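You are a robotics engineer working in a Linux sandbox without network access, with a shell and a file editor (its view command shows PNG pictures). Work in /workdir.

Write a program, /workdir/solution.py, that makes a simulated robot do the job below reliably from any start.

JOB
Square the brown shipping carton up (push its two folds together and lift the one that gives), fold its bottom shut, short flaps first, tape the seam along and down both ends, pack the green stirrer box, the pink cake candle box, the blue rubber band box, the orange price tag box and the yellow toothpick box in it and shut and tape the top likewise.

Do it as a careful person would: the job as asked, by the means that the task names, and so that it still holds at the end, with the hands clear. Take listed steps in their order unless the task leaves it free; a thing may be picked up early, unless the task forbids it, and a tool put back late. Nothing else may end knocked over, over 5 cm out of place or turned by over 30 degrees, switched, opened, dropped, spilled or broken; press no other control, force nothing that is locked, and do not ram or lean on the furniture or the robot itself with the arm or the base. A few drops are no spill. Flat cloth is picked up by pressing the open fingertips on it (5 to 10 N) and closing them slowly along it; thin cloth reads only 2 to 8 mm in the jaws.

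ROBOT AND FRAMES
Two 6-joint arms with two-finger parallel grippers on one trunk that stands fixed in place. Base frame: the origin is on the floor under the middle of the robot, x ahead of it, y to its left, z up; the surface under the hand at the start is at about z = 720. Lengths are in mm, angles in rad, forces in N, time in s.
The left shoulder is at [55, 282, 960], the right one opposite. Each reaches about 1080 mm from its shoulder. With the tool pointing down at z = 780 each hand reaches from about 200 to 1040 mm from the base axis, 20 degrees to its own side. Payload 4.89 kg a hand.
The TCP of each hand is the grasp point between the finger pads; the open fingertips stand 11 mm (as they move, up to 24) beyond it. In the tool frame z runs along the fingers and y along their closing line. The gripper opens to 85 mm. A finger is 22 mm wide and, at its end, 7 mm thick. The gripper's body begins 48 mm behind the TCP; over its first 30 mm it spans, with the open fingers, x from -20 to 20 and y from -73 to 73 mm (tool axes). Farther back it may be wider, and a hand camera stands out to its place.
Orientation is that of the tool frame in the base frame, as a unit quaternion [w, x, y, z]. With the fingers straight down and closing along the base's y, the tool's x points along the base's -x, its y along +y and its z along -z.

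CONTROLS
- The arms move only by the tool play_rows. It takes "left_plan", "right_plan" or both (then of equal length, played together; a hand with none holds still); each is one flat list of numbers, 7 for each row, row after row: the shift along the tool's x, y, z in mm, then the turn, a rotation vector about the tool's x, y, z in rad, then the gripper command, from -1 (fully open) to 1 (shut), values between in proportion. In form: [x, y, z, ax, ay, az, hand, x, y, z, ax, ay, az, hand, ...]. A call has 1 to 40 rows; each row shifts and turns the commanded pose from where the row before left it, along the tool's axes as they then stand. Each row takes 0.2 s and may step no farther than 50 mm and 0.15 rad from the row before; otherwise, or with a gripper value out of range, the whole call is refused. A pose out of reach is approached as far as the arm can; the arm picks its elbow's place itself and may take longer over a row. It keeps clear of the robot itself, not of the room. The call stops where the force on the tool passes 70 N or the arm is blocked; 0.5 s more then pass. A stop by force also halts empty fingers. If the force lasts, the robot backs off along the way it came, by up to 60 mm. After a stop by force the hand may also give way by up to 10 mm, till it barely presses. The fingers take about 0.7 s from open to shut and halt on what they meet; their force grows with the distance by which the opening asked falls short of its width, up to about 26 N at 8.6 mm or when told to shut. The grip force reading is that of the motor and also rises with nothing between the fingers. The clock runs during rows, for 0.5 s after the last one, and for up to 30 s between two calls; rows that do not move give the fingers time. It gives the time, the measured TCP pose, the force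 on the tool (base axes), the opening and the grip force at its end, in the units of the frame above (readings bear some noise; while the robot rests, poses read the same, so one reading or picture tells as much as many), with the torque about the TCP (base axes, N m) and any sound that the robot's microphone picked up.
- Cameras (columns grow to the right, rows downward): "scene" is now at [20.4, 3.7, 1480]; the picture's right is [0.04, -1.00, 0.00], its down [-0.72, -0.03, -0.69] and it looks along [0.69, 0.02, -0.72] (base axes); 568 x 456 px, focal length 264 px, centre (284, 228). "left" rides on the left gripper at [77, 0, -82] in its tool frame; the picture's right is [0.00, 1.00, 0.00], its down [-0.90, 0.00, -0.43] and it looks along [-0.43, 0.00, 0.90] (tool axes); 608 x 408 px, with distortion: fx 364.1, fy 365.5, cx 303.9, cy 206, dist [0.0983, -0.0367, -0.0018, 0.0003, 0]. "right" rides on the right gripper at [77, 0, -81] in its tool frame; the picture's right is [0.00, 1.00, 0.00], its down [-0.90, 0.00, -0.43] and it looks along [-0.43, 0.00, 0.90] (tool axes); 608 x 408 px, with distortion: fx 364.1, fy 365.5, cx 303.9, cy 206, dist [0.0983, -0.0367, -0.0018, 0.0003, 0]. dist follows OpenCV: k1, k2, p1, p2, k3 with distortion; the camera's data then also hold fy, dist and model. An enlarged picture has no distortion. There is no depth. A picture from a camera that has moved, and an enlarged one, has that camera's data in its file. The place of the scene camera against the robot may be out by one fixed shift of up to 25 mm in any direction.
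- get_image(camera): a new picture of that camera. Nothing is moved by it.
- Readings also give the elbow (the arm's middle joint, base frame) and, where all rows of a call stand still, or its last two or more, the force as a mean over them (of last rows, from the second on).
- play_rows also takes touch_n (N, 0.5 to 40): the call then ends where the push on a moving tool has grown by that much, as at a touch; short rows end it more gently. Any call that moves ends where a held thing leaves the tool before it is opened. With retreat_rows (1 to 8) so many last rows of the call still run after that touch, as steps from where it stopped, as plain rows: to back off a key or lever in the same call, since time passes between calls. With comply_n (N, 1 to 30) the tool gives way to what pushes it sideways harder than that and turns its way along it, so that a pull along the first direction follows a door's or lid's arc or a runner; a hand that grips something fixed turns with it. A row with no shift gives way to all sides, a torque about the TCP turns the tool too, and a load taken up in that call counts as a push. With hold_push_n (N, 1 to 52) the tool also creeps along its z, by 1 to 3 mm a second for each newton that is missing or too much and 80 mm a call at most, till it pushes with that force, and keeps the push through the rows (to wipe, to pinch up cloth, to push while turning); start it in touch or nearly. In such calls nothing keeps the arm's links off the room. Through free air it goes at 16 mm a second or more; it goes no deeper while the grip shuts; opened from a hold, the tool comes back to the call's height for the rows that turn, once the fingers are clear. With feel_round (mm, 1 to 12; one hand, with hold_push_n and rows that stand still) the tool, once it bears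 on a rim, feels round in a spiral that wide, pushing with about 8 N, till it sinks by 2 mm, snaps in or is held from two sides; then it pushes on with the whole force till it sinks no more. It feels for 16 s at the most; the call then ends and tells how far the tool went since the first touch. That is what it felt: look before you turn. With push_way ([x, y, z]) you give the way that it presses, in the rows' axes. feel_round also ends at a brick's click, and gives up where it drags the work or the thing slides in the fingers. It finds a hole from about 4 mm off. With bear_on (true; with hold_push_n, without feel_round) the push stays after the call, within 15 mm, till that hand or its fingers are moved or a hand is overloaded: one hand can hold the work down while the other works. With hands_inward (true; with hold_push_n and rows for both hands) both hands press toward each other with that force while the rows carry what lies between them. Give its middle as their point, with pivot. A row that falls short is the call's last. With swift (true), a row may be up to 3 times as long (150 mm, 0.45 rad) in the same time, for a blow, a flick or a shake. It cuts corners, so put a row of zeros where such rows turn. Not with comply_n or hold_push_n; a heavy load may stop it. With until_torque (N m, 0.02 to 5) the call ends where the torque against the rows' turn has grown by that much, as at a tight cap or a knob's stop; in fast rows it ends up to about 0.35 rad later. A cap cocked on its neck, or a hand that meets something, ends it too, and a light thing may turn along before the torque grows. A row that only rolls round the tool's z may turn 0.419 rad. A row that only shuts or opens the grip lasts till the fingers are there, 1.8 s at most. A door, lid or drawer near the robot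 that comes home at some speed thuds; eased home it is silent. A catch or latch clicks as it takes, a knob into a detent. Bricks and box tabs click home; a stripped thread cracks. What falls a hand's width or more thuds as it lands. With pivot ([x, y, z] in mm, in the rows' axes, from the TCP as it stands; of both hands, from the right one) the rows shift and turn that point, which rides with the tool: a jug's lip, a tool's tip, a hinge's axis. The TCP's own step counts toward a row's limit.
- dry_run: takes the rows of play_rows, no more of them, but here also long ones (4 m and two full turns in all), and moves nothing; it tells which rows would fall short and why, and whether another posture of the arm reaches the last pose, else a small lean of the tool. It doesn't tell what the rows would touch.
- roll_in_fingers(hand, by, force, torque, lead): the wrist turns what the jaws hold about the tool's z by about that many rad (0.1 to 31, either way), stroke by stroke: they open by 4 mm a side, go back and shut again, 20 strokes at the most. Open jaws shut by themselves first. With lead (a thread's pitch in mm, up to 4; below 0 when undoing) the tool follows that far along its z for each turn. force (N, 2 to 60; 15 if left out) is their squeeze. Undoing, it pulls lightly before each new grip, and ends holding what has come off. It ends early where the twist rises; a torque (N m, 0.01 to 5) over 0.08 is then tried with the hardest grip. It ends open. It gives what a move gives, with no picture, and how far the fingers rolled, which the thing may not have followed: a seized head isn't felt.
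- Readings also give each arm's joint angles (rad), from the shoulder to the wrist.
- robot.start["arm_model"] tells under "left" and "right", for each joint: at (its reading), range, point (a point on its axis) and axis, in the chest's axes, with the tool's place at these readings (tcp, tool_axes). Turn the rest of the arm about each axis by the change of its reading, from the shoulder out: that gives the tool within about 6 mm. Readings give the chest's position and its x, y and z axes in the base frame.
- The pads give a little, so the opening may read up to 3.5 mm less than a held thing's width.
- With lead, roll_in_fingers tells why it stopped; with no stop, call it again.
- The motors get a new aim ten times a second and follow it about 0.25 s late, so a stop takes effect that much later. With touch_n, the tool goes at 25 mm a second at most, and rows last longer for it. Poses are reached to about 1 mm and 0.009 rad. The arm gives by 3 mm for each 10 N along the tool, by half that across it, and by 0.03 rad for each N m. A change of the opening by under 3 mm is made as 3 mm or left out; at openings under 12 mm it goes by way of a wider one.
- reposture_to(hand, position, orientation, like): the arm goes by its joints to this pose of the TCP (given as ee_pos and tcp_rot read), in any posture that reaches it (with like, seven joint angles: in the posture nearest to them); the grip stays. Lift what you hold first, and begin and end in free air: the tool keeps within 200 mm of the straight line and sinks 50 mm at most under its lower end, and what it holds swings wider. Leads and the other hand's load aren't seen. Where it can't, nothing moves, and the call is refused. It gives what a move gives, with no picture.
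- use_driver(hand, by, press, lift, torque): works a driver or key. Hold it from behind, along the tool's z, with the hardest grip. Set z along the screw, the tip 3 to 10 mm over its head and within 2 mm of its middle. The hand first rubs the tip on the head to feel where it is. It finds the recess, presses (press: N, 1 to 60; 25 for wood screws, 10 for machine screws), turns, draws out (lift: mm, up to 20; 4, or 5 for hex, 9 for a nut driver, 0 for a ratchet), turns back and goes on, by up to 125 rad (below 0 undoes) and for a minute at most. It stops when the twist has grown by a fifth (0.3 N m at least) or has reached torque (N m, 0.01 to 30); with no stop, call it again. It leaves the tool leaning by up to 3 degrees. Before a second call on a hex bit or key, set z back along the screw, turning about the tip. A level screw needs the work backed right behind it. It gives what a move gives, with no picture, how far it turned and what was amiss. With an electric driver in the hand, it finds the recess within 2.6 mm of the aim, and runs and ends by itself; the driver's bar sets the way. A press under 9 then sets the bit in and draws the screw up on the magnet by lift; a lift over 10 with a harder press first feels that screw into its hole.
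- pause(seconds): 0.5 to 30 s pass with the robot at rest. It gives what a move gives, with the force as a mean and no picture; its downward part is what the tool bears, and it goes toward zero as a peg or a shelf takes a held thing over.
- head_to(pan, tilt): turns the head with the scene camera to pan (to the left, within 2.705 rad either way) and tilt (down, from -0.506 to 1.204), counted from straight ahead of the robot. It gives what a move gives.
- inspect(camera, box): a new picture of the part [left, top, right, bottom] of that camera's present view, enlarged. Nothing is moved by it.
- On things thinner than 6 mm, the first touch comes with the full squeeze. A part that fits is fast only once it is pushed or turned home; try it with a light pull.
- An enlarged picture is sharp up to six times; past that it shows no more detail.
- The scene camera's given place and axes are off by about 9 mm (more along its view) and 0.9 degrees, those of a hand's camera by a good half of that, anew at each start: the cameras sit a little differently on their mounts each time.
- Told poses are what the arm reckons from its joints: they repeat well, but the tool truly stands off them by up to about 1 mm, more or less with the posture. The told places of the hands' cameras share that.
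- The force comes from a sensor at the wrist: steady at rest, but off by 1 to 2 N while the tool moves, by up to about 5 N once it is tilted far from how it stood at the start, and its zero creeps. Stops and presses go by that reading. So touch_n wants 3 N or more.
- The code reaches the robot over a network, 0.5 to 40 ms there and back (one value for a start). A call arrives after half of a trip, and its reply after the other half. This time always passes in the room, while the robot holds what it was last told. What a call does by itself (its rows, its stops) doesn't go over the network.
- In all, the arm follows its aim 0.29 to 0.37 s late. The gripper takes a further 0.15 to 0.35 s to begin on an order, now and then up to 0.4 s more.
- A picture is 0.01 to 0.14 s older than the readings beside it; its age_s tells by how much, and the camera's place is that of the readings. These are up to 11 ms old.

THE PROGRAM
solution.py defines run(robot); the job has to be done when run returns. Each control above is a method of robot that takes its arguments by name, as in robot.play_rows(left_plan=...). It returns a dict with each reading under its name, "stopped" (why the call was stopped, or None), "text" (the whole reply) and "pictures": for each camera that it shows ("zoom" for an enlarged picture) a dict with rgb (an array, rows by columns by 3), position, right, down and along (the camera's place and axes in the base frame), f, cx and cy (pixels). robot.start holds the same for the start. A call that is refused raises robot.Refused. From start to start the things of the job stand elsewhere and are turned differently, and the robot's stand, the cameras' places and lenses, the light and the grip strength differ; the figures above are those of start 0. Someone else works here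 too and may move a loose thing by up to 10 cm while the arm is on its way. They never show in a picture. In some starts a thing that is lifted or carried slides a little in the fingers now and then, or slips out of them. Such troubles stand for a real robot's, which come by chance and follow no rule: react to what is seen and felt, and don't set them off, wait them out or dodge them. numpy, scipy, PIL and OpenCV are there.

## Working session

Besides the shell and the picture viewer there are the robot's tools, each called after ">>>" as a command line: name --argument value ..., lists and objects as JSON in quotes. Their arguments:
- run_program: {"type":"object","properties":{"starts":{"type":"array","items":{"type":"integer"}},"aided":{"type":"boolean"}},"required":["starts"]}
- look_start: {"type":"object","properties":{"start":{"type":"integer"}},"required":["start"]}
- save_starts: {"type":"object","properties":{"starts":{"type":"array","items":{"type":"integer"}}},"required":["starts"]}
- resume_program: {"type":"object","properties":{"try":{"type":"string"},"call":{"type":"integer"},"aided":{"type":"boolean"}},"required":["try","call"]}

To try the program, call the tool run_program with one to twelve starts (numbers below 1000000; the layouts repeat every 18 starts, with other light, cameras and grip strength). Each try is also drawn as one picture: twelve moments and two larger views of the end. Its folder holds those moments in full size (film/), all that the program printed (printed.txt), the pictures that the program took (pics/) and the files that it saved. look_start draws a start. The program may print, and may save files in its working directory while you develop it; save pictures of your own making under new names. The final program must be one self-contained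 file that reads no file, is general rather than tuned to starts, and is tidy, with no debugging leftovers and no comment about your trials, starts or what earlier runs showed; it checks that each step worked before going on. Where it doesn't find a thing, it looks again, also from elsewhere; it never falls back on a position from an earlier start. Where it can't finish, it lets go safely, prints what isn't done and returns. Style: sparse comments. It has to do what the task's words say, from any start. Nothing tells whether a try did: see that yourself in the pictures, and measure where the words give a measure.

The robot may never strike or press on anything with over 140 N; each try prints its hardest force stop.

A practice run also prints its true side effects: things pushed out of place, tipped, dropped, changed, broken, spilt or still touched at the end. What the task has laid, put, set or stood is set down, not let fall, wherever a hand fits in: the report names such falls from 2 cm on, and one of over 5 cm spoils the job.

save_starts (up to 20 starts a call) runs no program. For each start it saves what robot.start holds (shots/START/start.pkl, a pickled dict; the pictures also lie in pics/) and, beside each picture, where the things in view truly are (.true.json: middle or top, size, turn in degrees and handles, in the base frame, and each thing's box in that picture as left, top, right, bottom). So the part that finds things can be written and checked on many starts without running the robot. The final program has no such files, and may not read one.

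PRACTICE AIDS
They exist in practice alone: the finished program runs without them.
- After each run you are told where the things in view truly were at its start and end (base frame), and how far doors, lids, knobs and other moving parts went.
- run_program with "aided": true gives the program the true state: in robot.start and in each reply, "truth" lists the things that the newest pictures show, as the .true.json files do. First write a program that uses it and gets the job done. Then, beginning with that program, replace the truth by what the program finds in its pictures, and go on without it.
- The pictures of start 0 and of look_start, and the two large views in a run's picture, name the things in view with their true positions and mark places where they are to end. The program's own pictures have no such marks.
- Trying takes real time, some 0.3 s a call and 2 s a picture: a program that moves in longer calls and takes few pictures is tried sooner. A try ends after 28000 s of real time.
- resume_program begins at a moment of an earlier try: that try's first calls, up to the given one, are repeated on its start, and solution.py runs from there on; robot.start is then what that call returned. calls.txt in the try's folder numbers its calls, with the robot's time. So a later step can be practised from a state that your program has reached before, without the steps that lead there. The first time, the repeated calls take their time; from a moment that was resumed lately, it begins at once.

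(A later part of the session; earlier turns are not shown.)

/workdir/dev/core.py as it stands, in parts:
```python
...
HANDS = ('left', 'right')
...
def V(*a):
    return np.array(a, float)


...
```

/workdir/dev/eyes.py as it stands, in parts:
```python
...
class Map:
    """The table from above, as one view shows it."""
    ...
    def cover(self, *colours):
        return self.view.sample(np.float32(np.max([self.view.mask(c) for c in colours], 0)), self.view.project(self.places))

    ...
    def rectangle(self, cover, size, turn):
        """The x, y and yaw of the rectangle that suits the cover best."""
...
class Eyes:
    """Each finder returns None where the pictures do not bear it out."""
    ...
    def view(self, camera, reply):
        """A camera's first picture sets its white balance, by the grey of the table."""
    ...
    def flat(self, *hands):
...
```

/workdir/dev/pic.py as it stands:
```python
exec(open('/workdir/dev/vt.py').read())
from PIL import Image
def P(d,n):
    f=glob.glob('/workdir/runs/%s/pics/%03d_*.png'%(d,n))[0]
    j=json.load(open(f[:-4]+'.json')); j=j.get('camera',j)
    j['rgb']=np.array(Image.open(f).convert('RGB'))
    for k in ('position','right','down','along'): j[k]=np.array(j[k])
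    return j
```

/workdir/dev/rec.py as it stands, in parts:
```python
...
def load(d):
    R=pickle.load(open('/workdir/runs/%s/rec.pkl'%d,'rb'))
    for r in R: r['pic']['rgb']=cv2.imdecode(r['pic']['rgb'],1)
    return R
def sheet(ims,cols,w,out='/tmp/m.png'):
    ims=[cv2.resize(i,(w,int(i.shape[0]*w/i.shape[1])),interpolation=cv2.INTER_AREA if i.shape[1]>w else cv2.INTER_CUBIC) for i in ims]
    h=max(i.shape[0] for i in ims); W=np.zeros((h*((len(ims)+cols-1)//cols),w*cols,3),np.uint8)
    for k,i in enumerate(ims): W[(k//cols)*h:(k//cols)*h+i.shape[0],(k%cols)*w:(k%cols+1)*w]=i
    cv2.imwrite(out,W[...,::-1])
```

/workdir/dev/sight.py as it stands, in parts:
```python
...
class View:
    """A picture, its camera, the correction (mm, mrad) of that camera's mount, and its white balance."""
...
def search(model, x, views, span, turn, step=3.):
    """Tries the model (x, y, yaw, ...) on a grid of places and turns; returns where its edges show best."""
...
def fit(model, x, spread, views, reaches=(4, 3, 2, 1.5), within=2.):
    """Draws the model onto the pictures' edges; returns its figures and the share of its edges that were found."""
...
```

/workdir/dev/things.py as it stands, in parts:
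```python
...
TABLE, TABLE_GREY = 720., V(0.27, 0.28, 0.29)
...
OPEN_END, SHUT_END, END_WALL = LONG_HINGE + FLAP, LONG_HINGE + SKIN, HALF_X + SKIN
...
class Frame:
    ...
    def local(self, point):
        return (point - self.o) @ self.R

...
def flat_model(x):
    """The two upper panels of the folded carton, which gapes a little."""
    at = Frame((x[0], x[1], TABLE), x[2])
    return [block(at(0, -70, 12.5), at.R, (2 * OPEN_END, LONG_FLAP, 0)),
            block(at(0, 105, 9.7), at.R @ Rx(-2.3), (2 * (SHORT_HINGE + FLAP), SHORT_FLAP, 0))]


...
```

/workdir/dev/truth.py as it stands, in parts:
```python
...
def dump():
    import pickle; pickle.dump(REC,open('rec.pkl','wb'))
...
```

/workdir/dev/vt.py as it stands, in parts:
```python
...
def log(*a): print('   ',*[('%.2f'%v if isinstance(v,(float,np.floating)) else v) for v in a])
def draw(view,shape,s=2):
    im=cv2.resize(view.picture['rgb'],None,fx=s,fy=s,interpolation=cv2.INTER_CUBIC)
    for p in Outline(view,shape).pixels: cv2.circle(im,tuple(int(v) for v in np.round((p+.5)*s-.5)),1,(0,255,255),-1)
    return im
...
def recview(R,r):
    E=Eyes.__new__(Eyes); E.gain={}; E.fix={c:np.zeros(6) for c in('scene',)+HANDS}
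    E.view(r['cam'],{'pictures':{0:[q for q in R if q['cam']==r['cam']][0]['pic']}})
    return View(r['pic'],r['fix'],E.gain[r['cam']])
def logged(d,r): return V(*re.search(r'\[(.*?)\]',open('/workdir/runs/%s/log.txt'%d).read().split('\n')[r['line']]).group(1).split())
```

```bash
cd /workdir; cat > /tmp/a.py <<'E'
exec(open('/workdir/dev/pic.py').read())
d='041_start1445'; R=load(d)
ims=[]
for i,r in enumerate(R):
    if r['tag'].startswith('flat'):
        v=recview(R,r); x=logged(d,r)
        c=[t for t in r['truth'] if t['name']=='brown shipping carton']
        print(i,r['tag'],r['t'],x,c and c[0]['centre'])
        ims.append(draw(v,flat_model(x),1))
if not ims: print([r['tag'] for r in R])
sheet([ims[k] for k in (2,4,5,9,12,13)],3,430)
E
python3 /tmp/a.py
```

```text
11 flat<see_flat<lay_out 15.1 [755.9 -45.2   1.8] [754.0, 24.0, 722.0]
13 flat<see_flat<lay_out 23.7 [755.7 -45.2   1.9] [754.0, 24.0, 722.0]
15 flat<see_flat<lay_out 30.2 [611.2 -64.1   0.4] [641.0, 7.0, 722.0]
17 flat<see_flat<lay_out 34.2 [642.4 -62.4   1.5] [641.0, 7.0, 722.0]
19 flat<see_flat<lay_out 38.0 [611.4 -64.6   0.1] [641.0, 7.0, 722.0]
21 flat<see_flat<lay_out 41.6 [610.7 -63.    1.3] [641.0, 7.0, 722.0]
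23 flat<see_flat<lay_out 46.4 [669.5 -60.9   0.8] [669.0, 8.0, 722.0]
25 flat<see_flat<lay_out 48.1 [611.4 -62.3   0.1] [669.0, 8.0, 722.0]
27 flat<see_flat<lay_out 51.9 [669.8 -61.    0.9] [669.0, 8.0, 722.0]
29 flat<see_flat<lay_out 76.6 [611.8 -63.   -0.1] [640.0, 6.0, 722.0]
31 flat<see_flat<lay_out 78.3 [611.5 -62.9  -0.1] [640.0, 6.0, 722.0]
33 flat<see_flat<lay_out 83.1 [665.1 -62.4   0.2] [666.0, 7.0, 722.0]
35 flat<see_flat<lay_out 84.9 [611.5 -62.6   0. ] [666.0, 7.0, 722.0]
37 flat<see_flat<lay_out 88.7 [611.5 -62.7   0. ] [666.0, 7.0, 722.0]
39 flat<see_flat<lay_out 93.5 [611.4 -63.3   0.2] [693.0, 6.0, 722.0]
41 flat<see_flat<lay_out 96.9 [692.  -63.2   0.1] [693.0, 6.0, 722.0]
```

View /tmp/m.png

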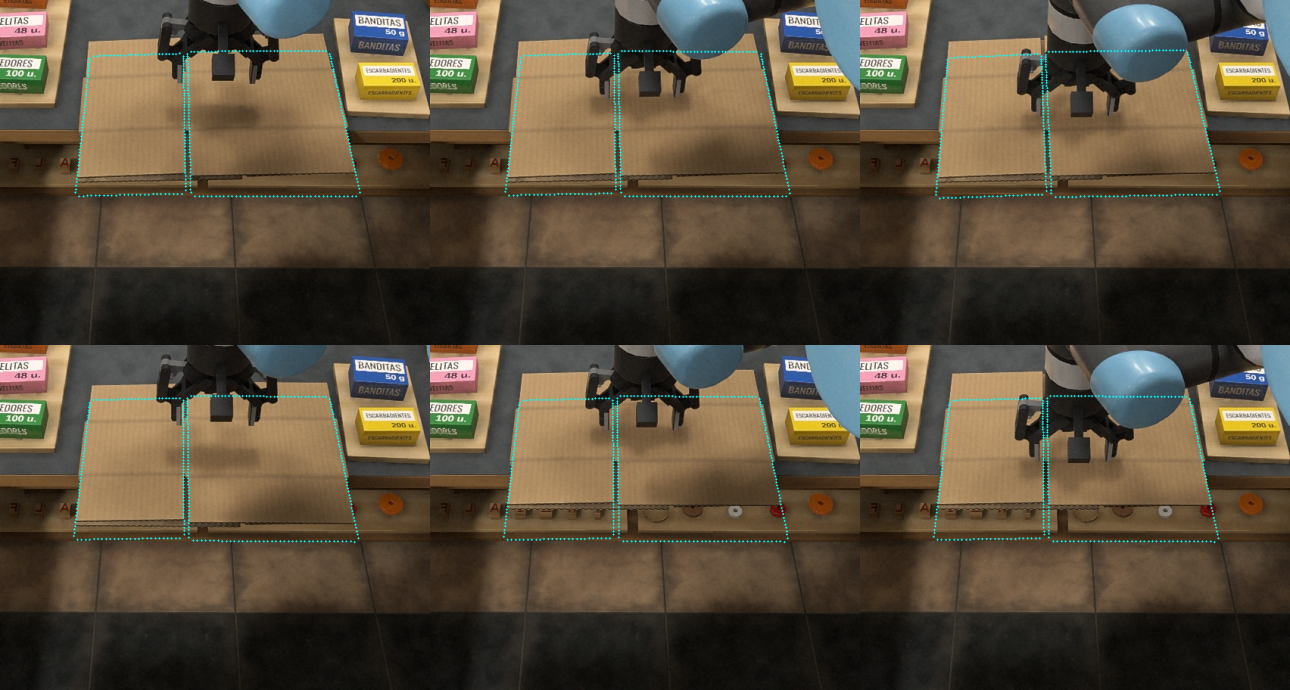

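```bash
cd /workdir; cat > /tmp/a.py <<'E'
exec(open('/workdir/dev/pic.py').read())
d='041_start1527'; R=load(d)
r=[r for r in R if r['tag'].startswith('flat')][0]
E=Eyes.__new__(Eyes); E.gain={}; E.fix={c:np.zeros(6) for c in('scene',)+HANDS}
E.view('scene',{'pictures':{0:P('040_start1527',3)}}); E.fix['scene'][:]=r['fix']
ims=[]
for a,b in ((22,23),(26,27),(32,33),(35,36),(41,42),(45,46)):
    v0,v=[View(P('040_start1527',n),E.fix['scene'],E.gain['scene']) for n in (a,b)]
    above=Map(v0,TABLE+10); x0=above.rectangle(above.cover('wood'), (2 * OPEN_END, 350), 45)
    x, share = fit(flat_model, search(flat_model, x0, [v], (72, 30), 6), (5, 5, 3), [v])
    print(x0,x,share); ims.append(draw(v,flat_model(x),1))
sheet(ims[3:],2,640)
E
python3 /tmp/a.py; ls runs/040_start1527/film
```

```text
[ 756. -168.   -6.] [ 754.6 -166.8   -5.6] 0.821875
[ 756. -168.   -6.] [ 754.3 -166.8   -5.5] 0.696875
[ 636. -160.    3.] [ 635.1 -162.     2.6] 0.653125
[ 640. -160.    3.] [ 635.1 -162.     2.6] 0.65
[ 632. -160.    0.] [ 628.9 -161.4   -0.1] 0.653125
[ 632. -160.    0.] [ 629.1 -161.4   -0. ] 0.79375
00_0s.png
01_2s.png
02_7s.png
03_13s.png
04_22s.png
05_28s.png
06_33s.png
07_38s.png
08_45s.png
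09_50s.png
10_55s.png
11_58s.png
```

View /tmp/m.png

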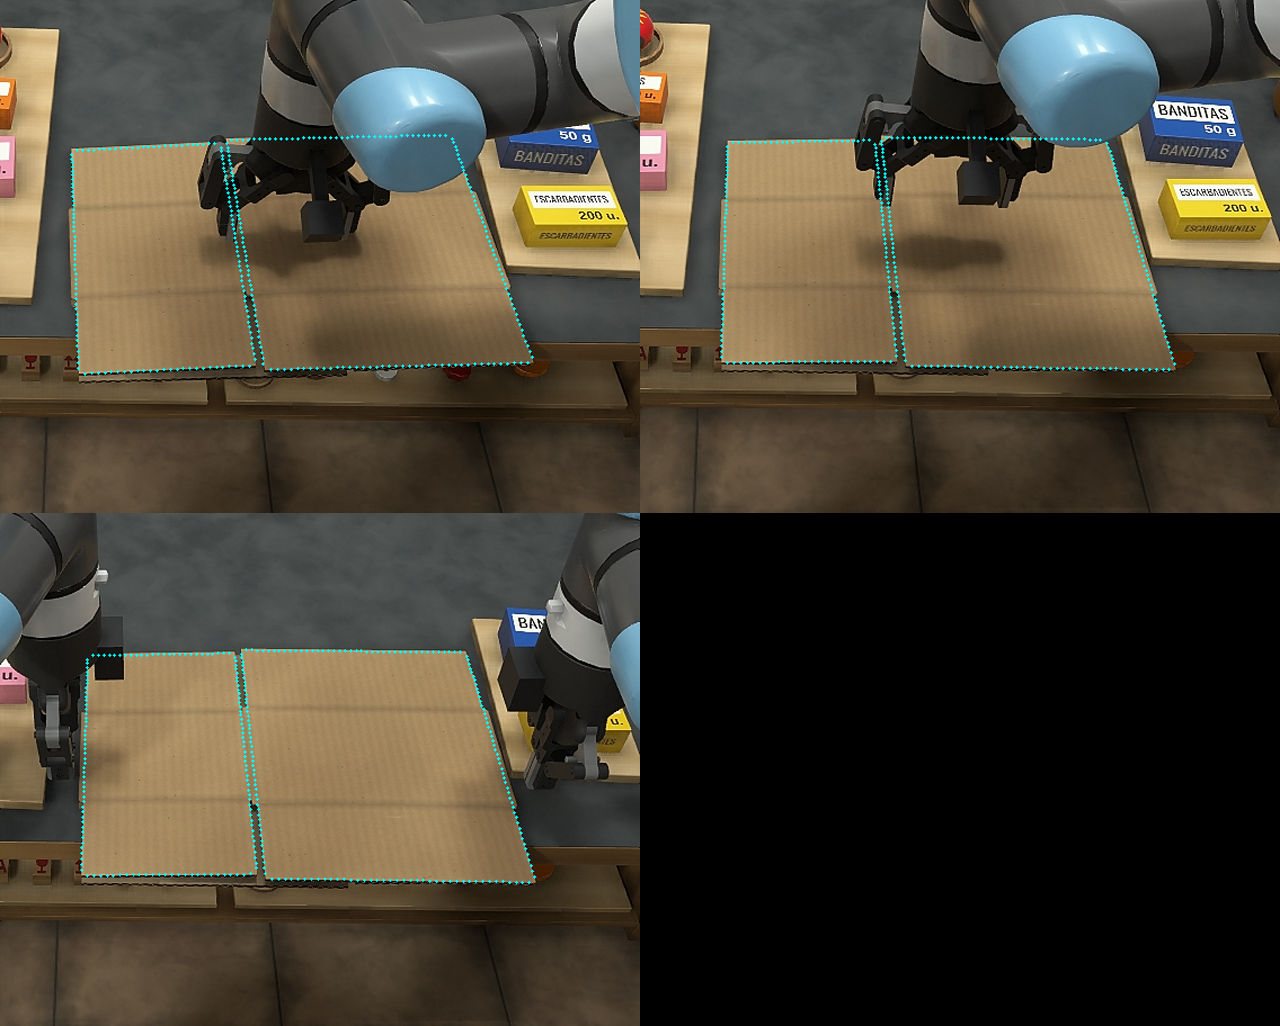

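```bash
cd /workdir; cp solution.py /tmp/keep.py; cat > solution.py <<'E'
def run(robot):
    s=robot.start
    print(s['left_ee_pos'],s['left_contact_force'],s['left_moment'],s['stopped'])
E
cat dev/ds.py; cat > /tmp/b.py <<'E'
exec(open('/workdir/dev/pic.py').read())
import os
seen={}
for f in sorted(glob.glob('/workdir/runs/03[2-9]_*/log.txt')):
    n=int(f.split('start')[1].split('/')[0]); L=[l for l in open(f) if ' calibrated ' in l]
    if not L or n%18 in seen: continue
    x=V(*re.search(r'\[(.*?)\]',L[-1]).group(1).split())
    edge=[l for l in open(f) if ' survey ' in l][0].split()[2]
    l,r=Frame((x[0],x[1],0),x[2]),Frame((x[3],x[4],0),x[5])
    gx,gy=r(-90,55)[0]+12,max(r(-90,55)[1],r(50,55)[1])+179
    room=min(-l.local(V(gx-4+s*29,gy+175,0))[1]-75 for s in (1,-1))
    seen[n%18]=1; print(n%18,n,edge,'goal %.0f %.0f'%(gx,gy),'yaws',x[2],x[5],'room beside left fold %.1f'%room,'long board near end %.0f'%l(-165,0)[0])
E
python3 /tmp/b.py | sort -n
```

```text
# survey data set: DS[start] = (whole, table, 8 sightings); TR[layout] = truth by name
exec(open('/workdir/dev/pic.py').read())
import os
TR=pickle.load(open('/workdir/dev/TR.pkl','rb')); truth=lambda n:TR[n%18]
def dataset():
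    C='/tmp/ds.pkl'; DS=pickle.load(open(C,'rb')) if os.path.exists(C) else {}
    for d in sorted(glob.glob('/workdir/runs/0*_start*')):
        b=os.path.basename(d); n=int(b.split('start')[1])
        if int(b[:3])<29 or n in DS: continue
        if os.path.exists(d+'/rec.pkl'):
            R=pickle.load(open(d+'/rec.pkl','rb'))[:10]
            if [r['cam'] for r in R]!=['scene']*4+['left','right']*3: continue
            for r in R: r['pic']['rgb']=cv2.imdecode(r['pic']['rgb'],1)
            DS[n]=[r['pic'] for r in R]
        else:
            fs=[os.path.basename(f) for f in sorted(glob.glob(d+'/pics/*.png'))][3:13]
            if len(fs)==10: DS[n]=[P(b,int(f[:3])) for f in fs]
    pickle.dump(DS,open(C,'wb')); return DS
CAMS=['scene']*4+['left','right']*3

def eyes_for(n):
    E=Eyes.__new__(Eyes); E.fix={c:np.zeros(6) for c in ('scene',)+HANDS}; E.gain={}
    return E,[E.view(c,{'pictures':{c:p}}) for p,c in zip(DS[n],CAMS)]
4 130 646.0 goal 711 -159 yaws -2.0 -2.6 room beside left fold 32.1 long board near end 670
5 149 598.0 goal 636 -66 yaws -0.2 -2.9 room beside left fold 39.5 long board near end 636
7 187 598.0 goal 662 -69 yaws -4.4 6.9 room beside left fold 55.2 long board near end 629Traceback (most recent call last):
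  File "/tmp/b.py", line 8, in <module>
    edge=[l for l in open(f) if ' survey ' in l][0].split()[2]
         ~~~~~~~~~~~~~~~~~~~~~~~~~~~~~~~~~~~~~~~^^^
IndexError: list index out of range
```

```bash
cd /workdir; sed -i "s/edge=\[l for l in open(f) if ' survey ' in l\]\[0\].split()\[2\]/edge=([l for l in open(f) if ' survey ' in l]+['0 0 0'])[0].split()[2]/" /tmp/b.py; python3 /tmp/b.py | sort -n
```

```text
0 360 550.0 goal 639 -67 yaws -0.1 -2.7 room beside left fold 39.2 long board near end 586
1 379 638.0 goal 727 -121 yaws -4.3 -8.4 room beside left fold 60.3 long board near end 683
2 542 546.0 goal 595 -68 yaws -2.4 2.1 room beside left fold 41.6 long board near end 582
3 399 546.0 goal 585 -72 yaws -3.8 6.0 room beside left fold 47.5 long board near end 577
4 130 646.0 goal 711 -159 yaws -2.0 -2.6 room beside left fold 32.1 long board near end 670
5 149 598.0 goal 636 -66 yaws -0.2 -2.9 room beside left fold 39.5 long board near end 636
6 456 546.0 goal 625 -85 yaws 3.8 2.8 room beside left fold 35.6 long board near end 587
7 187 598.0 goal 662 -69 yaws -4.4 6.9 room beside left fold 55.2 long board near end 629
8 476 598.0 goal 699 -115 yaws -2.6 -3.4 room beside left fold 34.7 long board near end 620
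9 423 646.0 goal 713 -76 yaws 0.3 -3.6 room beside left fold 48.5 long board near end 685
10 496 546.0 goal 614 -80 yaws -1.3 0.5 room beside left fold 56.2 long board near end 586
11 443 598.0 goal 697 -65 yaws -6.7 -7.3 room beside left fold 39.7 long board near end 632
12 516 646.0 goal 723 -81 yaws 0.1 2.3 room beside left fold 53.6 long board near end 684
13 535 646.0 goal 721 -92 yaws 0.1 -2.2 room beside left fold 64.2 long board near end 685
14 302 0 goal 646 -77 yaws -0.0 -6.4 room beside left fold 48.7 long board near end 585
15 321 546.0 goal 629 -162 yaws -2.1 -2.3 room beside left fold 28.7 long board near end 582
16 340 598.0 goal 647 -141 yaws -1.7 -1.8 room beside left fold 68.6 long board near end 624
17 359 594.0 goal 684 -84 yaws 1.8 1.0 room beside left fold 49.8 long board near end 633
```

>>> resume_program --try "040_start1527" --call 41

```text
start 1527: the program ran to its end; ended at 40 s after 0 calls; force stops 0; side effects: goods left is still touched; picture: runs/042_start1527/film.png
truly, at the start (base frame, mm): brown shipping carton middle [762.0, -97.0, 722.0], turned -96.0 degrees; green stirrer box middle [609.0, 152.0, 747.0], turned -104.0 degrees; brown shipping carton inside top [718.0, -93.0, 793.0], turned -96.0 degrees; pink cake candle box middle [707.0, 113.0, 745.0], turned -88.0 degrees; blue rubber band box middle [745.0, -402.0, 749.0], turned -95.0 degrees; orange price tag box middle [789.0, 110.0, 746.0], turned -95.0 degrees; yellow toothpick box middle [655.0, -398.0, 747.0], turned -89.0 degrees; short goods board middle [703.0, -401.0, 726.0], turned -92.0 degrees; brown shipping carton right bottom flap middle [663.0, -263.0, 724.0], turned to -0.0 degrees (shut 90.0, open 0.0); brown shipping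 carton back bottom flap middle [662.0, -228.0, 731.0], turned to 0.0 degrees (shut 90.0, open 0.0); brown shipping carton back wall middle [748.0, -237.0, 731.0], turned to 178.0 degrees (shut 90.0, open 0.0); long goods board middle [747.0, 112.0, 730.0], turned -92.0 degrees; brown shipping carton back top flap middle [834.0, -245.0, 731.0], turned to 0.0 degrees (shut 90.0, open 0.0); red tape gun middle [760.0, -573.0, 749.0], turned 10.0 degrees; rubber ball middle [872.0, 107.0, 754.0], turned -92.0 degrees; brown shipping carton front bottom flap middle [677.0, -89.0, 722.0], turned to 0.0 degrees (shut 90.0, open 0.0)
truly, at the end (base frame, mm): brown shipping carton middle [631.0, -91.0, 722.0], turned -90.0 degrees; green stirrer box middle [609.0, 152.0, 747.0], turned -104.0 degrees; brown shipping carton inside top [586.0, -91.0, 793.0], turned -90.0 degrees; pink cake candle box middle [707.0, 113.0, 745.0], turned -88.0 degrees; blue rubber band box middle [745.0, -402.0, 749.0], turned -95.0 degrees; orange price tag box middle [789.0, 110.0, 746.0], turned -95.0 degrees; yellow toothpick box middle [655.0, -398.0, 747.0], turned -89.0 degrees; brown shipping carton left wall middle [631.0, -56.0, 728.0], turned to 2.0 degrees (shut 90.0, open 0.0); brown shipping carton right wall middle [630.0, -266.0, 724.0], turned to 2.0 degrees (shut 90.0, open 0.0); brown shipping carton right bottom flap middle [548.0, -266.0, 724.0], turned to -0.0 degrees (shut 90.0, open 0.0); brown shipping carton left bottom flap middle [549.0, -56.0, 728.0], turned to 0.0 degrees (shut 90.0, open 0.0); short goods board middle [703.0, -401.0, 726.0], turned -92.0 degrees; brown shipping carton left top flap middle [713.0, -56.0, 728.0], turned to 0.0 degrees (shut 90.0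, open 0.0); brown shipping carton back wall middle [630.0, -231.0, 731.0], turned to 178.0 degrees (shut 90.0, open 0.0); brown shipping carton back bottom flap middle [544.0, -231.0, 731.0], turned to 0.0 degrees (shut 90.0, open 0.0); long goods board middle [747.0, 112.0, 730.0], turned -92.0 degrees
truly, parts that move: brown shipping carton right bottom flap turns from 90 (shut) to 0 (open) degrees: -0 at the start, -0 to -0 on the way, -0 at the end; brown shipping carton back bottom flap turns from 90 (shut) to 0 (open) degrees: 0 at the start, 0 to 0 on the way, 0 at the end; brown shipping carton back wall turns from 90 (shut) to 0 (open) degrees: 178 at the start, 178 to 178 on the way, 178 at the end; brown shipping carton back top flap turns from 90 (shut) to 0 (open) degrees: 0 at the start, 0 to 0 on the way, 0 at the end; brown shipping carton front bottom flap turns from 90 (shut) to 0 (open) degrees: 0 at the start, 0 to 0.1 on the way, 0.1 at the end; brown shipping carton left bottom flap turns from 90 (shut) to 0 (open) degrees: 0 at the start, 0 to 0 on the way, 0 at the end; brown shipping carton left wall turns from 90 (shut) to 0 (open) degrees: 2 at the start, 2 to 2 on the way, 2 at the end; brown shipping carton front top flap turns from 90 (shut) to 0 (open) degrees: 0 at the start, 0 to 0 on the way, 0 at the end
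[625.8, 29.7, 754.1] [0.2, -0.1, 0.9] [-0.04, 0.0, 0.0] stopped in row 4 (left hand): the force on the tool changed by as much as was asked; the commanded pose now lies on the row's line, as far along as the tool got
```

```bash
cd /workdir; cp /tmp/keep.py solution.py; nproc
cat > /tmp/c.py <<'E'
exec(open('/workdir/dev/pic.py').read())
from multiprocessing import Pool
cv2.setNumThreads(1)
def one(f):
    d=f.split('/')[-2]; R=pickle.load(open(f,'rb')); out=[]
    use=[i for i,r in enumerate(R) if r['tag'].startswith('flat') and r['cam']=='scene' and R[i-1]['tag'].startswith('table')]
    for i in {0,*use,*[u-1 for u in use]}: R[i]['pic']['rgb']=cv2.imdecode(R[i]['pic']['rgb'],1)
    for i in use:
        r=R[i]; v0,v=recview(R,R[i-1]),recview(R,r)
        above=Map(v0,TABLE+10); x0=above.rectangle(above.cover('wood'), (2 * OPEN_END, 350), 45)
        a=fit(flat_model, search(flat_model, x0, [v], (72, 30), 6), (5, 5, 3), [v])
        b=fit(flat_model, search(flat_model, x0, [v], 15, 6), (5, 5, 3), [v])
        out.append((d,i,x0,a,b))
    return out
fs=sorted(glob.glob('/workdir/runs/03[2-9]_*/rec.pkl')+glob.glob('/workdir/runs/041_*/rec.pkl'))
res=sum(Pool(8).map(one,fs),[])
pickle.dump(res,open('/tmp/flat.pkl','wb'))
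print(len(res))
for d,i,x0,a,b in res:
    if np.abs(a[0]-b[0]).max()>2 or np.abs(x0-a[0])[:2].max()>12: print(d,i,x0,a[0],'%.2f'%a[1],b[0],'%.2f'%b[1])
s=np.array([max(a[1],b[1]) for d,i,x0,a,b in res]); print(np.percentile(s,[0,1,5,25,50])*100)
E
time python3 /tmp/c.py
```

```text
2
361
032_start149 17 [624. -64.   0.] [638.4 -63.9   2.9] 0.63 [638.4 -63.9   2.9] 0.63
032_start149 21 [624. -64.   0.] [636.9 -64.2   2.4] 0.62 [636.9 -64.2   2.4] 0.62
032_start187 15 [640. -68.   0.] [668.6 -67.7   2. ] 0.66 [633.7 -68.7   2.4] 0.54
032_start187 17 [640. -68.   0.] [668.6 -67.7   2. ] 0.64 [633.5 -68.8   2.4] 0.54
032_start187 19 [640. -68.   0.] [664.1 -68.5   1.1] 0.67 [638.2 -69.7   0.4] 0.56
032_start340 17 [ 628. -140.    0.] [ 653.9 -140.2    2. ] 0.68 [ 623.  -142.     1.3] 0.56
032_start359 15 [624. -84.   0.] [688.3 -84.8  -0.2] 0.67 [618.6 -84.5  -0.3] 0.52
032_start360 15 [600. -60.   0.] [648.1 -63.1  -2.4] 0.68 [598.  -59.2   0.4] 0.50
032_start360 17 [600. -60.   0.] [648.  -63.3  -2.4] 0.62 [598.1 -59.3   0.4] 0.51
032_start360 19 [600. -64.   0.] [642.  -65.3  -1.1] 0.67 [596.5 -63.2   0.6] 0.50
033_start456 15 [600. -84.   0.] [629.  -82.3   1. ] 0.68 [597.3 -83.9   0.1] 0.54
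033_start496 15 [592. -72.   0.] [618.9 -75.1  -1.8] 0.69 [591.4 -71.5   0.6] 0.53
033_start496 17 [596. -72.   0.] [619.1 -74.7  -1.8] 0.64 [591.7 -71.5   0.5] 0.56
033_start496 19 [596. -76.   0.] [616.  -77.7  -0.8] 0.66 [591.3 -76.3   0.2] 0.57
033_start516 17 [656. -84.   0.] [726.8 -81.8   2.5] 0.70 [654.6 -85.5   0.4] 0.56
033_start516 21 [656. -84.   0.] [725.5 -82.    2.2] 0.69 [654.6 -85.3   0.5] 0.61
033_start535 17 [652. -88.   0.] [718.  -88.8  -2. ] 0.59 [649.3 -85.6  -0.4] 0.62
033_start535 21 [652. -88.   0.] [719.4 -90.2  -1.5] 0.63 [649.4 -88.   -0.5] 0.53
033_start565 15 [624. -72.   0.] [667.2 -69.    2.8] 0.71 [621.2 -73.    0.7] 0.53
033_start565 17 [624. -72.   0.] [667.2 -69.3   2.7] 0.66 [621.4 -73.2   0.3] 0.51
033_start565 21 [624. -72.   0.] [663.9 -70.1   1.6] 0.67 [621.4 -72.5   0.2] 0.51
033_start628 17 [ 628. -136.    0.] [ 650.4 -138.6    1.7] 0.64 [ 625.4 -139.8    1.3] 0.53
034_start666 21 [596. -64.   0.] [643.4 -62.7   2.5] 0.68 [596.  -66.5   0.5] 0.55
034_start666 23 [596. -64.   0.] [643.3 -62.8   2.5] 0.64 [592.6 -64.9   2.4] 0.50
034_start666 25 [596. -64.   0.] [639.5 -65.2   1.3] 0.68 [596.  -67.1   0.3] 0.49
034_start736 23 [ 624. -136.    0.] [ 652.  -138.3    2.7] 0.58 [ 622.  -141.6    0.7] 0.55
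034_start736 25 [ 624. -140.    0.] [ 646.7 -139.2    0.3] 0.56 [ 619.6 -139.4    0.4] 0.54
035_start666 21 [596. -64.   0.] [643.8 -63.8   1.8] 0.69 [596.3 -66.8   0.4] 0.53
035_start666 23 [596. -64.   0.] [643.9 -63.8   1.8] 0.66 [595.8 -66.1   1. ] 0.54
035_start666 25 [596. -64.   0.] [640.4 -66.3   0.9] 0.69 [595.9 -67.1   0.7] 0.52
035_start736 23 [ 624. -136.    0.] [ 652.2 -138.8    3.3] 0.58 [ 620.8 -142.8    1.1] 0.55
035_start736 25 [ 624. -136.    0.] [ 646.7 -138.2   -0. ] 0.56 [ 620.7 -138.2   -0. ] 0.55
037_start1183 17 [652. -88.   0.] [721.7 -88.4   0.4] 0.67 [649.4 -89.    0.4] 0.61
037_start1297 17 [ 664. -120.    0.] [ 728.2 -121.4    1.7] 0.66 [ 659.  -124.3   -0.1] 0.60
037_start1308 29 [652. -84.   0.] [723.4 -82.1   2.8] 0.70 [646.  -86.1  -0.1] 0.56
037_start1308 33 [652. -84.   0.] [723.4 -82.2   2.4] 0.68 [648.1 -85.8   0.4] 0.57
037_start1312 15 [ 624. -140.    0.] [ 656.4 -140.6    1.5] 0.70 [ 623.2 -142.2    0.8] 0.57
037_start1312 17 [ 624. -140.    0.] [ 656.5 -140.5    1.5] 0.68 [ 621.4 -143.     0.2] 0.54
037_start1312 19 [ 624. -140.    0.] [ 648.2 -141.3    0.1] 0.71 [ 621.3 -141.1    0.3] 0.58
037_start1376 17 [ 632. -112.    0.] [ 700.7 -111.     2.7] 0.64 [ 631.  -115.2    0.9] 0.63
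037_start1376 21 [ 632. -112.    0.] [ 700.6 -111.6    2.2] 0.62 [ 631.2 -115.3    0.7] 0.63
037_start1376 25 [ 632. -112.    0.] [ 700.3 -112.5    1.8] 0.63 [ 631.2 -115.4    0.6] 0.62
038_start1308 29 [652. -80.   0.] [723.6 -79.4   0. ] 0.71 [645.8 -79.3  -0.1] 0.53
038_start1376 21 [ 632. -104.    0.] [ 699.7 -103.7    4.3] 0.65 [ 627.7 -109.4    4.1] 0.50
038_start1376 25 [ 632. -112.    0.] [ 699.6 -110.8    0.5] 0.65 [ 629.9 -111.8   -0.5] 0.55
038_start1376 33 [ 632. -100.    0.] [ 701.9 -103.8   -3.7] 0.64 [631.8 -97.7   0.1] 0.51
038_start1376 37 [ 632. -112.    0.] [ 699.9 -111.2   -0.2] 0.67 [ 629.9 -110.9   -0.2] 0.50
038_start149 17 [624. -64.   0.] [640.2 -64.3   1.9] 0.61 [640.2 -64.3   1.9] 0.61
038_start149 19 [624. -64.   0.] [637.5 -64.   -0.7] 0.68 [637.5 -64.   -0.7] 0.68
038_start149 21 [624. -64.   0.] [637.6 -64.   -0.7] 0.67 [637.6 -64.   -0.7] 0.67
038_start149 25 [624. -56.   0.] [639.1 -55.    4.3] 0.63 [639.1 -55.    4.3] 0.63
038_start149 27 [624. -64.   0.] [637.3 -64.8  -0.6] 0.68 [637.3 -64.8  -0.6] 0.68
038_start149 29 [624. -64.   0.] [637.3 -64.8  -0.6] 0.68 [637.3 -64.8  -0.6] 0.68
038_start149 33 [624. -56.   0.] [638.8 -54.9  -4.6] 0.62 [638.8 -54.9  -4.6] 0.62
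039_start149 27 [624. -64.   0.] [639.2 -64.5   2.2] 0.63 [639.2 -64.5   2.2] 0.63
041_start1445 15 [540. -60.   0.] [611.2 -64.1   0.4] 0.51 [530.2 -64.9   1. ] 0.31
041_start1445 19 [540. -60.   0.] [611.4 -64.6   0.1] 0.53 [529.6 -64.9   1. ] 0.33
041_start1445 21 [540. -60.   0.] [610.7 -63.    1.3] 0.54 [530.2 -64.9   1.1] 0.38
041_start1445 23 [628. -60.   0.] [669.5 -60.9   0.8] 0.73 [623.5 -62.2  -0. ] 0.53
041_start1445 25 [540. -56.   0.] [611.4 -62.3   0.1] 0.52 [521.1 -61.3  -0.8] 0.31
041_start1445 29 [540. -60.   0.] [611.8 -63.   -0.1] 0.61 [528.5 -63.2   0.4] 0.33
041_start1445 31 [540. -60.   0.] [611.5 -62.9  -0.1] 0.59 [534.5 -63.    0.6] 0.36
041_start1445 35 [540. -60.   0.] [611.5 -62.6   0. ] 0.54 [552.5 -63.    0.5] 0.35
041_start1445 37 [540. -60.   0.] [611.5 -62.7   0. ] 0.55 [532.2 -63.1   0.5] 0.38
041_start1445 39 [540. -60.   0.] [611.4 -63.3   0.2] 0.49 [524.5 -60.5  -2.1] 0.44
[48.8 53.6 57.5 65.9 69.1]
real	2m45.268s
user	4m54.405s
sys	0m26.895s
```

```bash
cd /workdir; cat > /tmp/c2.py <<'E'
exec(open('/workdir/dev/pic.py').read())
from multiprocessing import Pool
cv2.setNumThreads(1)
old={(d,i):a for d,i,x0,a,b in pickle.load(open('/tmp/flat.pkl','rb'))}
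def one(f):
    d=f.split('/')[-2]; R=pickle.load(open(f,'rb')); out=[]
    use=[i for i,r in enumerate(R) if r['tag'].startswith('flat') and r['cam']=='scene' and R[i-1]['tag'].startswith('table')]
    if not use: return []
    edge=float([l for l in open(f[:-7]+'log.txt') if ' survey ' in l][0].split()[2])
    for i in {0,*use,*[u-1 for u in use]}: R[i]['pic']['rgb']=cv2.imdecode(R[i]['pic']['rgb'],1)
    for i in use:
        r=R[i]; v0,v=recview(R,R[i-1]),recview(R,r)
        above=Map(v0,TABLE+10)
        x0=above.rectangle(np.where(above.places[...,0]>edge,above.cover('wood'),np.float32(0.5)), (2 * OPEN_END, 350), 45)
        b=fit(flat_model, search(flat_model, x0, [v], 18, 6), (5, 5, 3), [v])
        out.append((d,i,x0,old[d,i],b))
    return out
fs=sorted(glob.glob('/workdir/runs/03[2-9]_*/rec.pkl')+glob.glob('/workdir/runs/041_*/rec.pkl'))
res=sum(Pool(2).map(one,fs),[])
for d,i,x0,a,b in res:
    if np.abs(a[0]-b[0]).max()>2 or np.abs(x0-b[0])[:2].max()>9: print(d,i,x0,a[0],'%.2f'%a[1],b[0],'%.2f'%b[1])
s=np.array([b[1] for d,i,x0,a,b in res]); print(np.percentile(s,[0,1,5,25,50])*100)
print(np.percentile([x0-b[0] for d,i,x0,a,b in res],[0,1,50,99,100],axis=0))
E
time python3 /tmp/c2.py
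```

```text
032_start399 15 [540. -68.   0.] [588.6 -70.7   1.7] 0.62 [551.1 -70.1   3.7] 0.34
032_start399 17 [540. -68.   0.] [588.9 -70.6   1.8] 0.65 [549.8 -71.8   1.8] 0.32
032_start399 19 [540. -72.   0.] [586.  -71.1   0.7] 0.63 [558.5 -71.4   0.8] 0.34
033_start496 17 [540. -72.   0.] [619.1 -74.7  -1.8] 0.64 [544.7 -72.4  -0.8] 0.34
033_start542 15 [540. -64.   0.] [599.4 -67.4  -0.1] 0.66 [554.2 -67.3   0.1] 0.38
034_start703 23 [ 740. -120.    0.] [ 729.5 -121.2    0.4] 0.61 [ 729.5 -121.2    0.4] 0.62
034_start736 27 [ 656. -136.    0.] [ 646.7 -139.1    0.3] 0.60 [ 646.6 -139.1    0.3] 0.60
037_start1335 15 [540. -72.   0.] [595.1 -71.8  -0.7] 0.66 [554.8 -71.5  -0.7] 0.33
037_start1335 17 [540. -72.   0.] [595.1 -71.8  -0.7] 0.68 [556.  -71.4  -0.5] 0.36
038_start1095 21 [ 540. -152.    0.] [ 624.2 -152.4    4.7] 0.67 [ 556.4 -158.2    4.2] 0.39
041_start1445 15 [644. -64.   3.] [611.2 -64.1   0.4] 0.51 [642.2 -62.2   1.5] 0.70
041_start1445 19 [636. -60.   0.] [611.4 -64.6   0.1] 0.53 [642.2 -62.2   1.5] 0.64
041_start1445 21 [636. -60.   0.] [610.7 -63.    1.3] 0.54 [642.2 -62.1   1.5] 0.74
041_start1445 25 [668. -60.   0.] [611.4 -62.3   0.1] 0.52 [669.5 -60.9   0.8] 0.68
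041_start1445 29 [644. -64.   0.] [611.8 -63.   -0.1] 0.61 [639.2 -63.1  -0.2] 0.74
041_start1445 31 [540. -60.   0.] [611.5 -62.9  -0.1] 0.59 [534.5 -63.    0.6] 0.36
041_start1445 35 [664. -60.   0.] [611.5 -62.6   0. ] 0.54 [664.9 -62.5   0.1] 0.67
041_start1445 37 [540. -60.   0.] [611.5 -62.7   0. ] 0.55 [532.2 -63.1   0.5] 0.38
041_start1445 39 [720. -64.   0.] [611.4 -63.3   0.2] 0.49 [691.6 -63.1   0.1] 0.63
[31.6 33.8 57.2 66.2 69.1]
[[-18.5  -3.3  -4.2]
 [-14.4  -2.8  -2.3]
 [  1.2   0.4   0.8]
 [  8.3   3.2   3.1]
 [ 28.4   6.2   3.4]]
real	1m27.375s
user	2m24.959s
sys	0m10.606s
```

```bash
cd /workdir; sed -i "s/np.where(above.places\[...,0\]>edge,above.cover('wood'),np.float32(0.5))/(above.cover('wood')-0.5)*(above.places[...,0]>edge)/" /tmp/c2.py; time python3 /tmp/c2.py
```

```text
034_start703 23 [ 740. -120.    0.] [ 729.5 -121.2    0.4] 0.61 [ 729.5 -121.2    0.4] 0.62
034_start736 27 [ 656. -136.    0.] [ 646.7 -139.1    0.3] 0.60 [ 646.6 -139.1    0.3] 0.60
041_start1445 15 [644. -64.   3.] [611.2 -64.1   0.4] 0.51 [642.2 -62.2   1.5] 0.70
041_start1445 19 [636. -60.   0.] [611.4 -64.6   0.1] 0.53 [642.2 -62.2   1.5] 0.64
041_start1445 21 [636. -60.   0.] [610.7 -63.    1.3] 0.54 [642.2 -62.1   1.5] 0.74
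041_start1445 25 [668. -60.   0.] [611.4 -62.3   0.1] 0.52 [669.5 -60.9   0.8] 0.68
041_start1445 29 [644. -64.   0.] [611.8 -63.   -0.1] 0.61 [639.2 -63.1  -0.2] 0.74
041_start1445 31 [636. -64.   0.] [611.5 -62.9  -0.1] 0.59 [639.1 -63.2  -0.3] 0.69
041_start1445 35 [664. -60.   0.] [611.5 -62.6   0. ] 0.54 [664.9 -62.5   0.1] 0.67
041_start1445 37 [664. -60.   0.] [611.5 -62.7   0. ] 0.55 [665.  -62.4   0.1] 0.70
041_start1445 39 [720. -64.   0.] [611.4 -63.3   0.2] 0.49 [691.6 -63.1   0.1] 0.63
[55.6 56.2 58.8 66.2 69.1]
[[-7.4 -3.3 -3.3]
 [-6.2 -2.8 -2. ]
 [ 1.1  0.4  0.8]
 [ 8.3  2.9  3.1]
 [28.4  4.2  3.4]]
real	1m19.030s
user	2m12.695s
sys	0m10.436s
```

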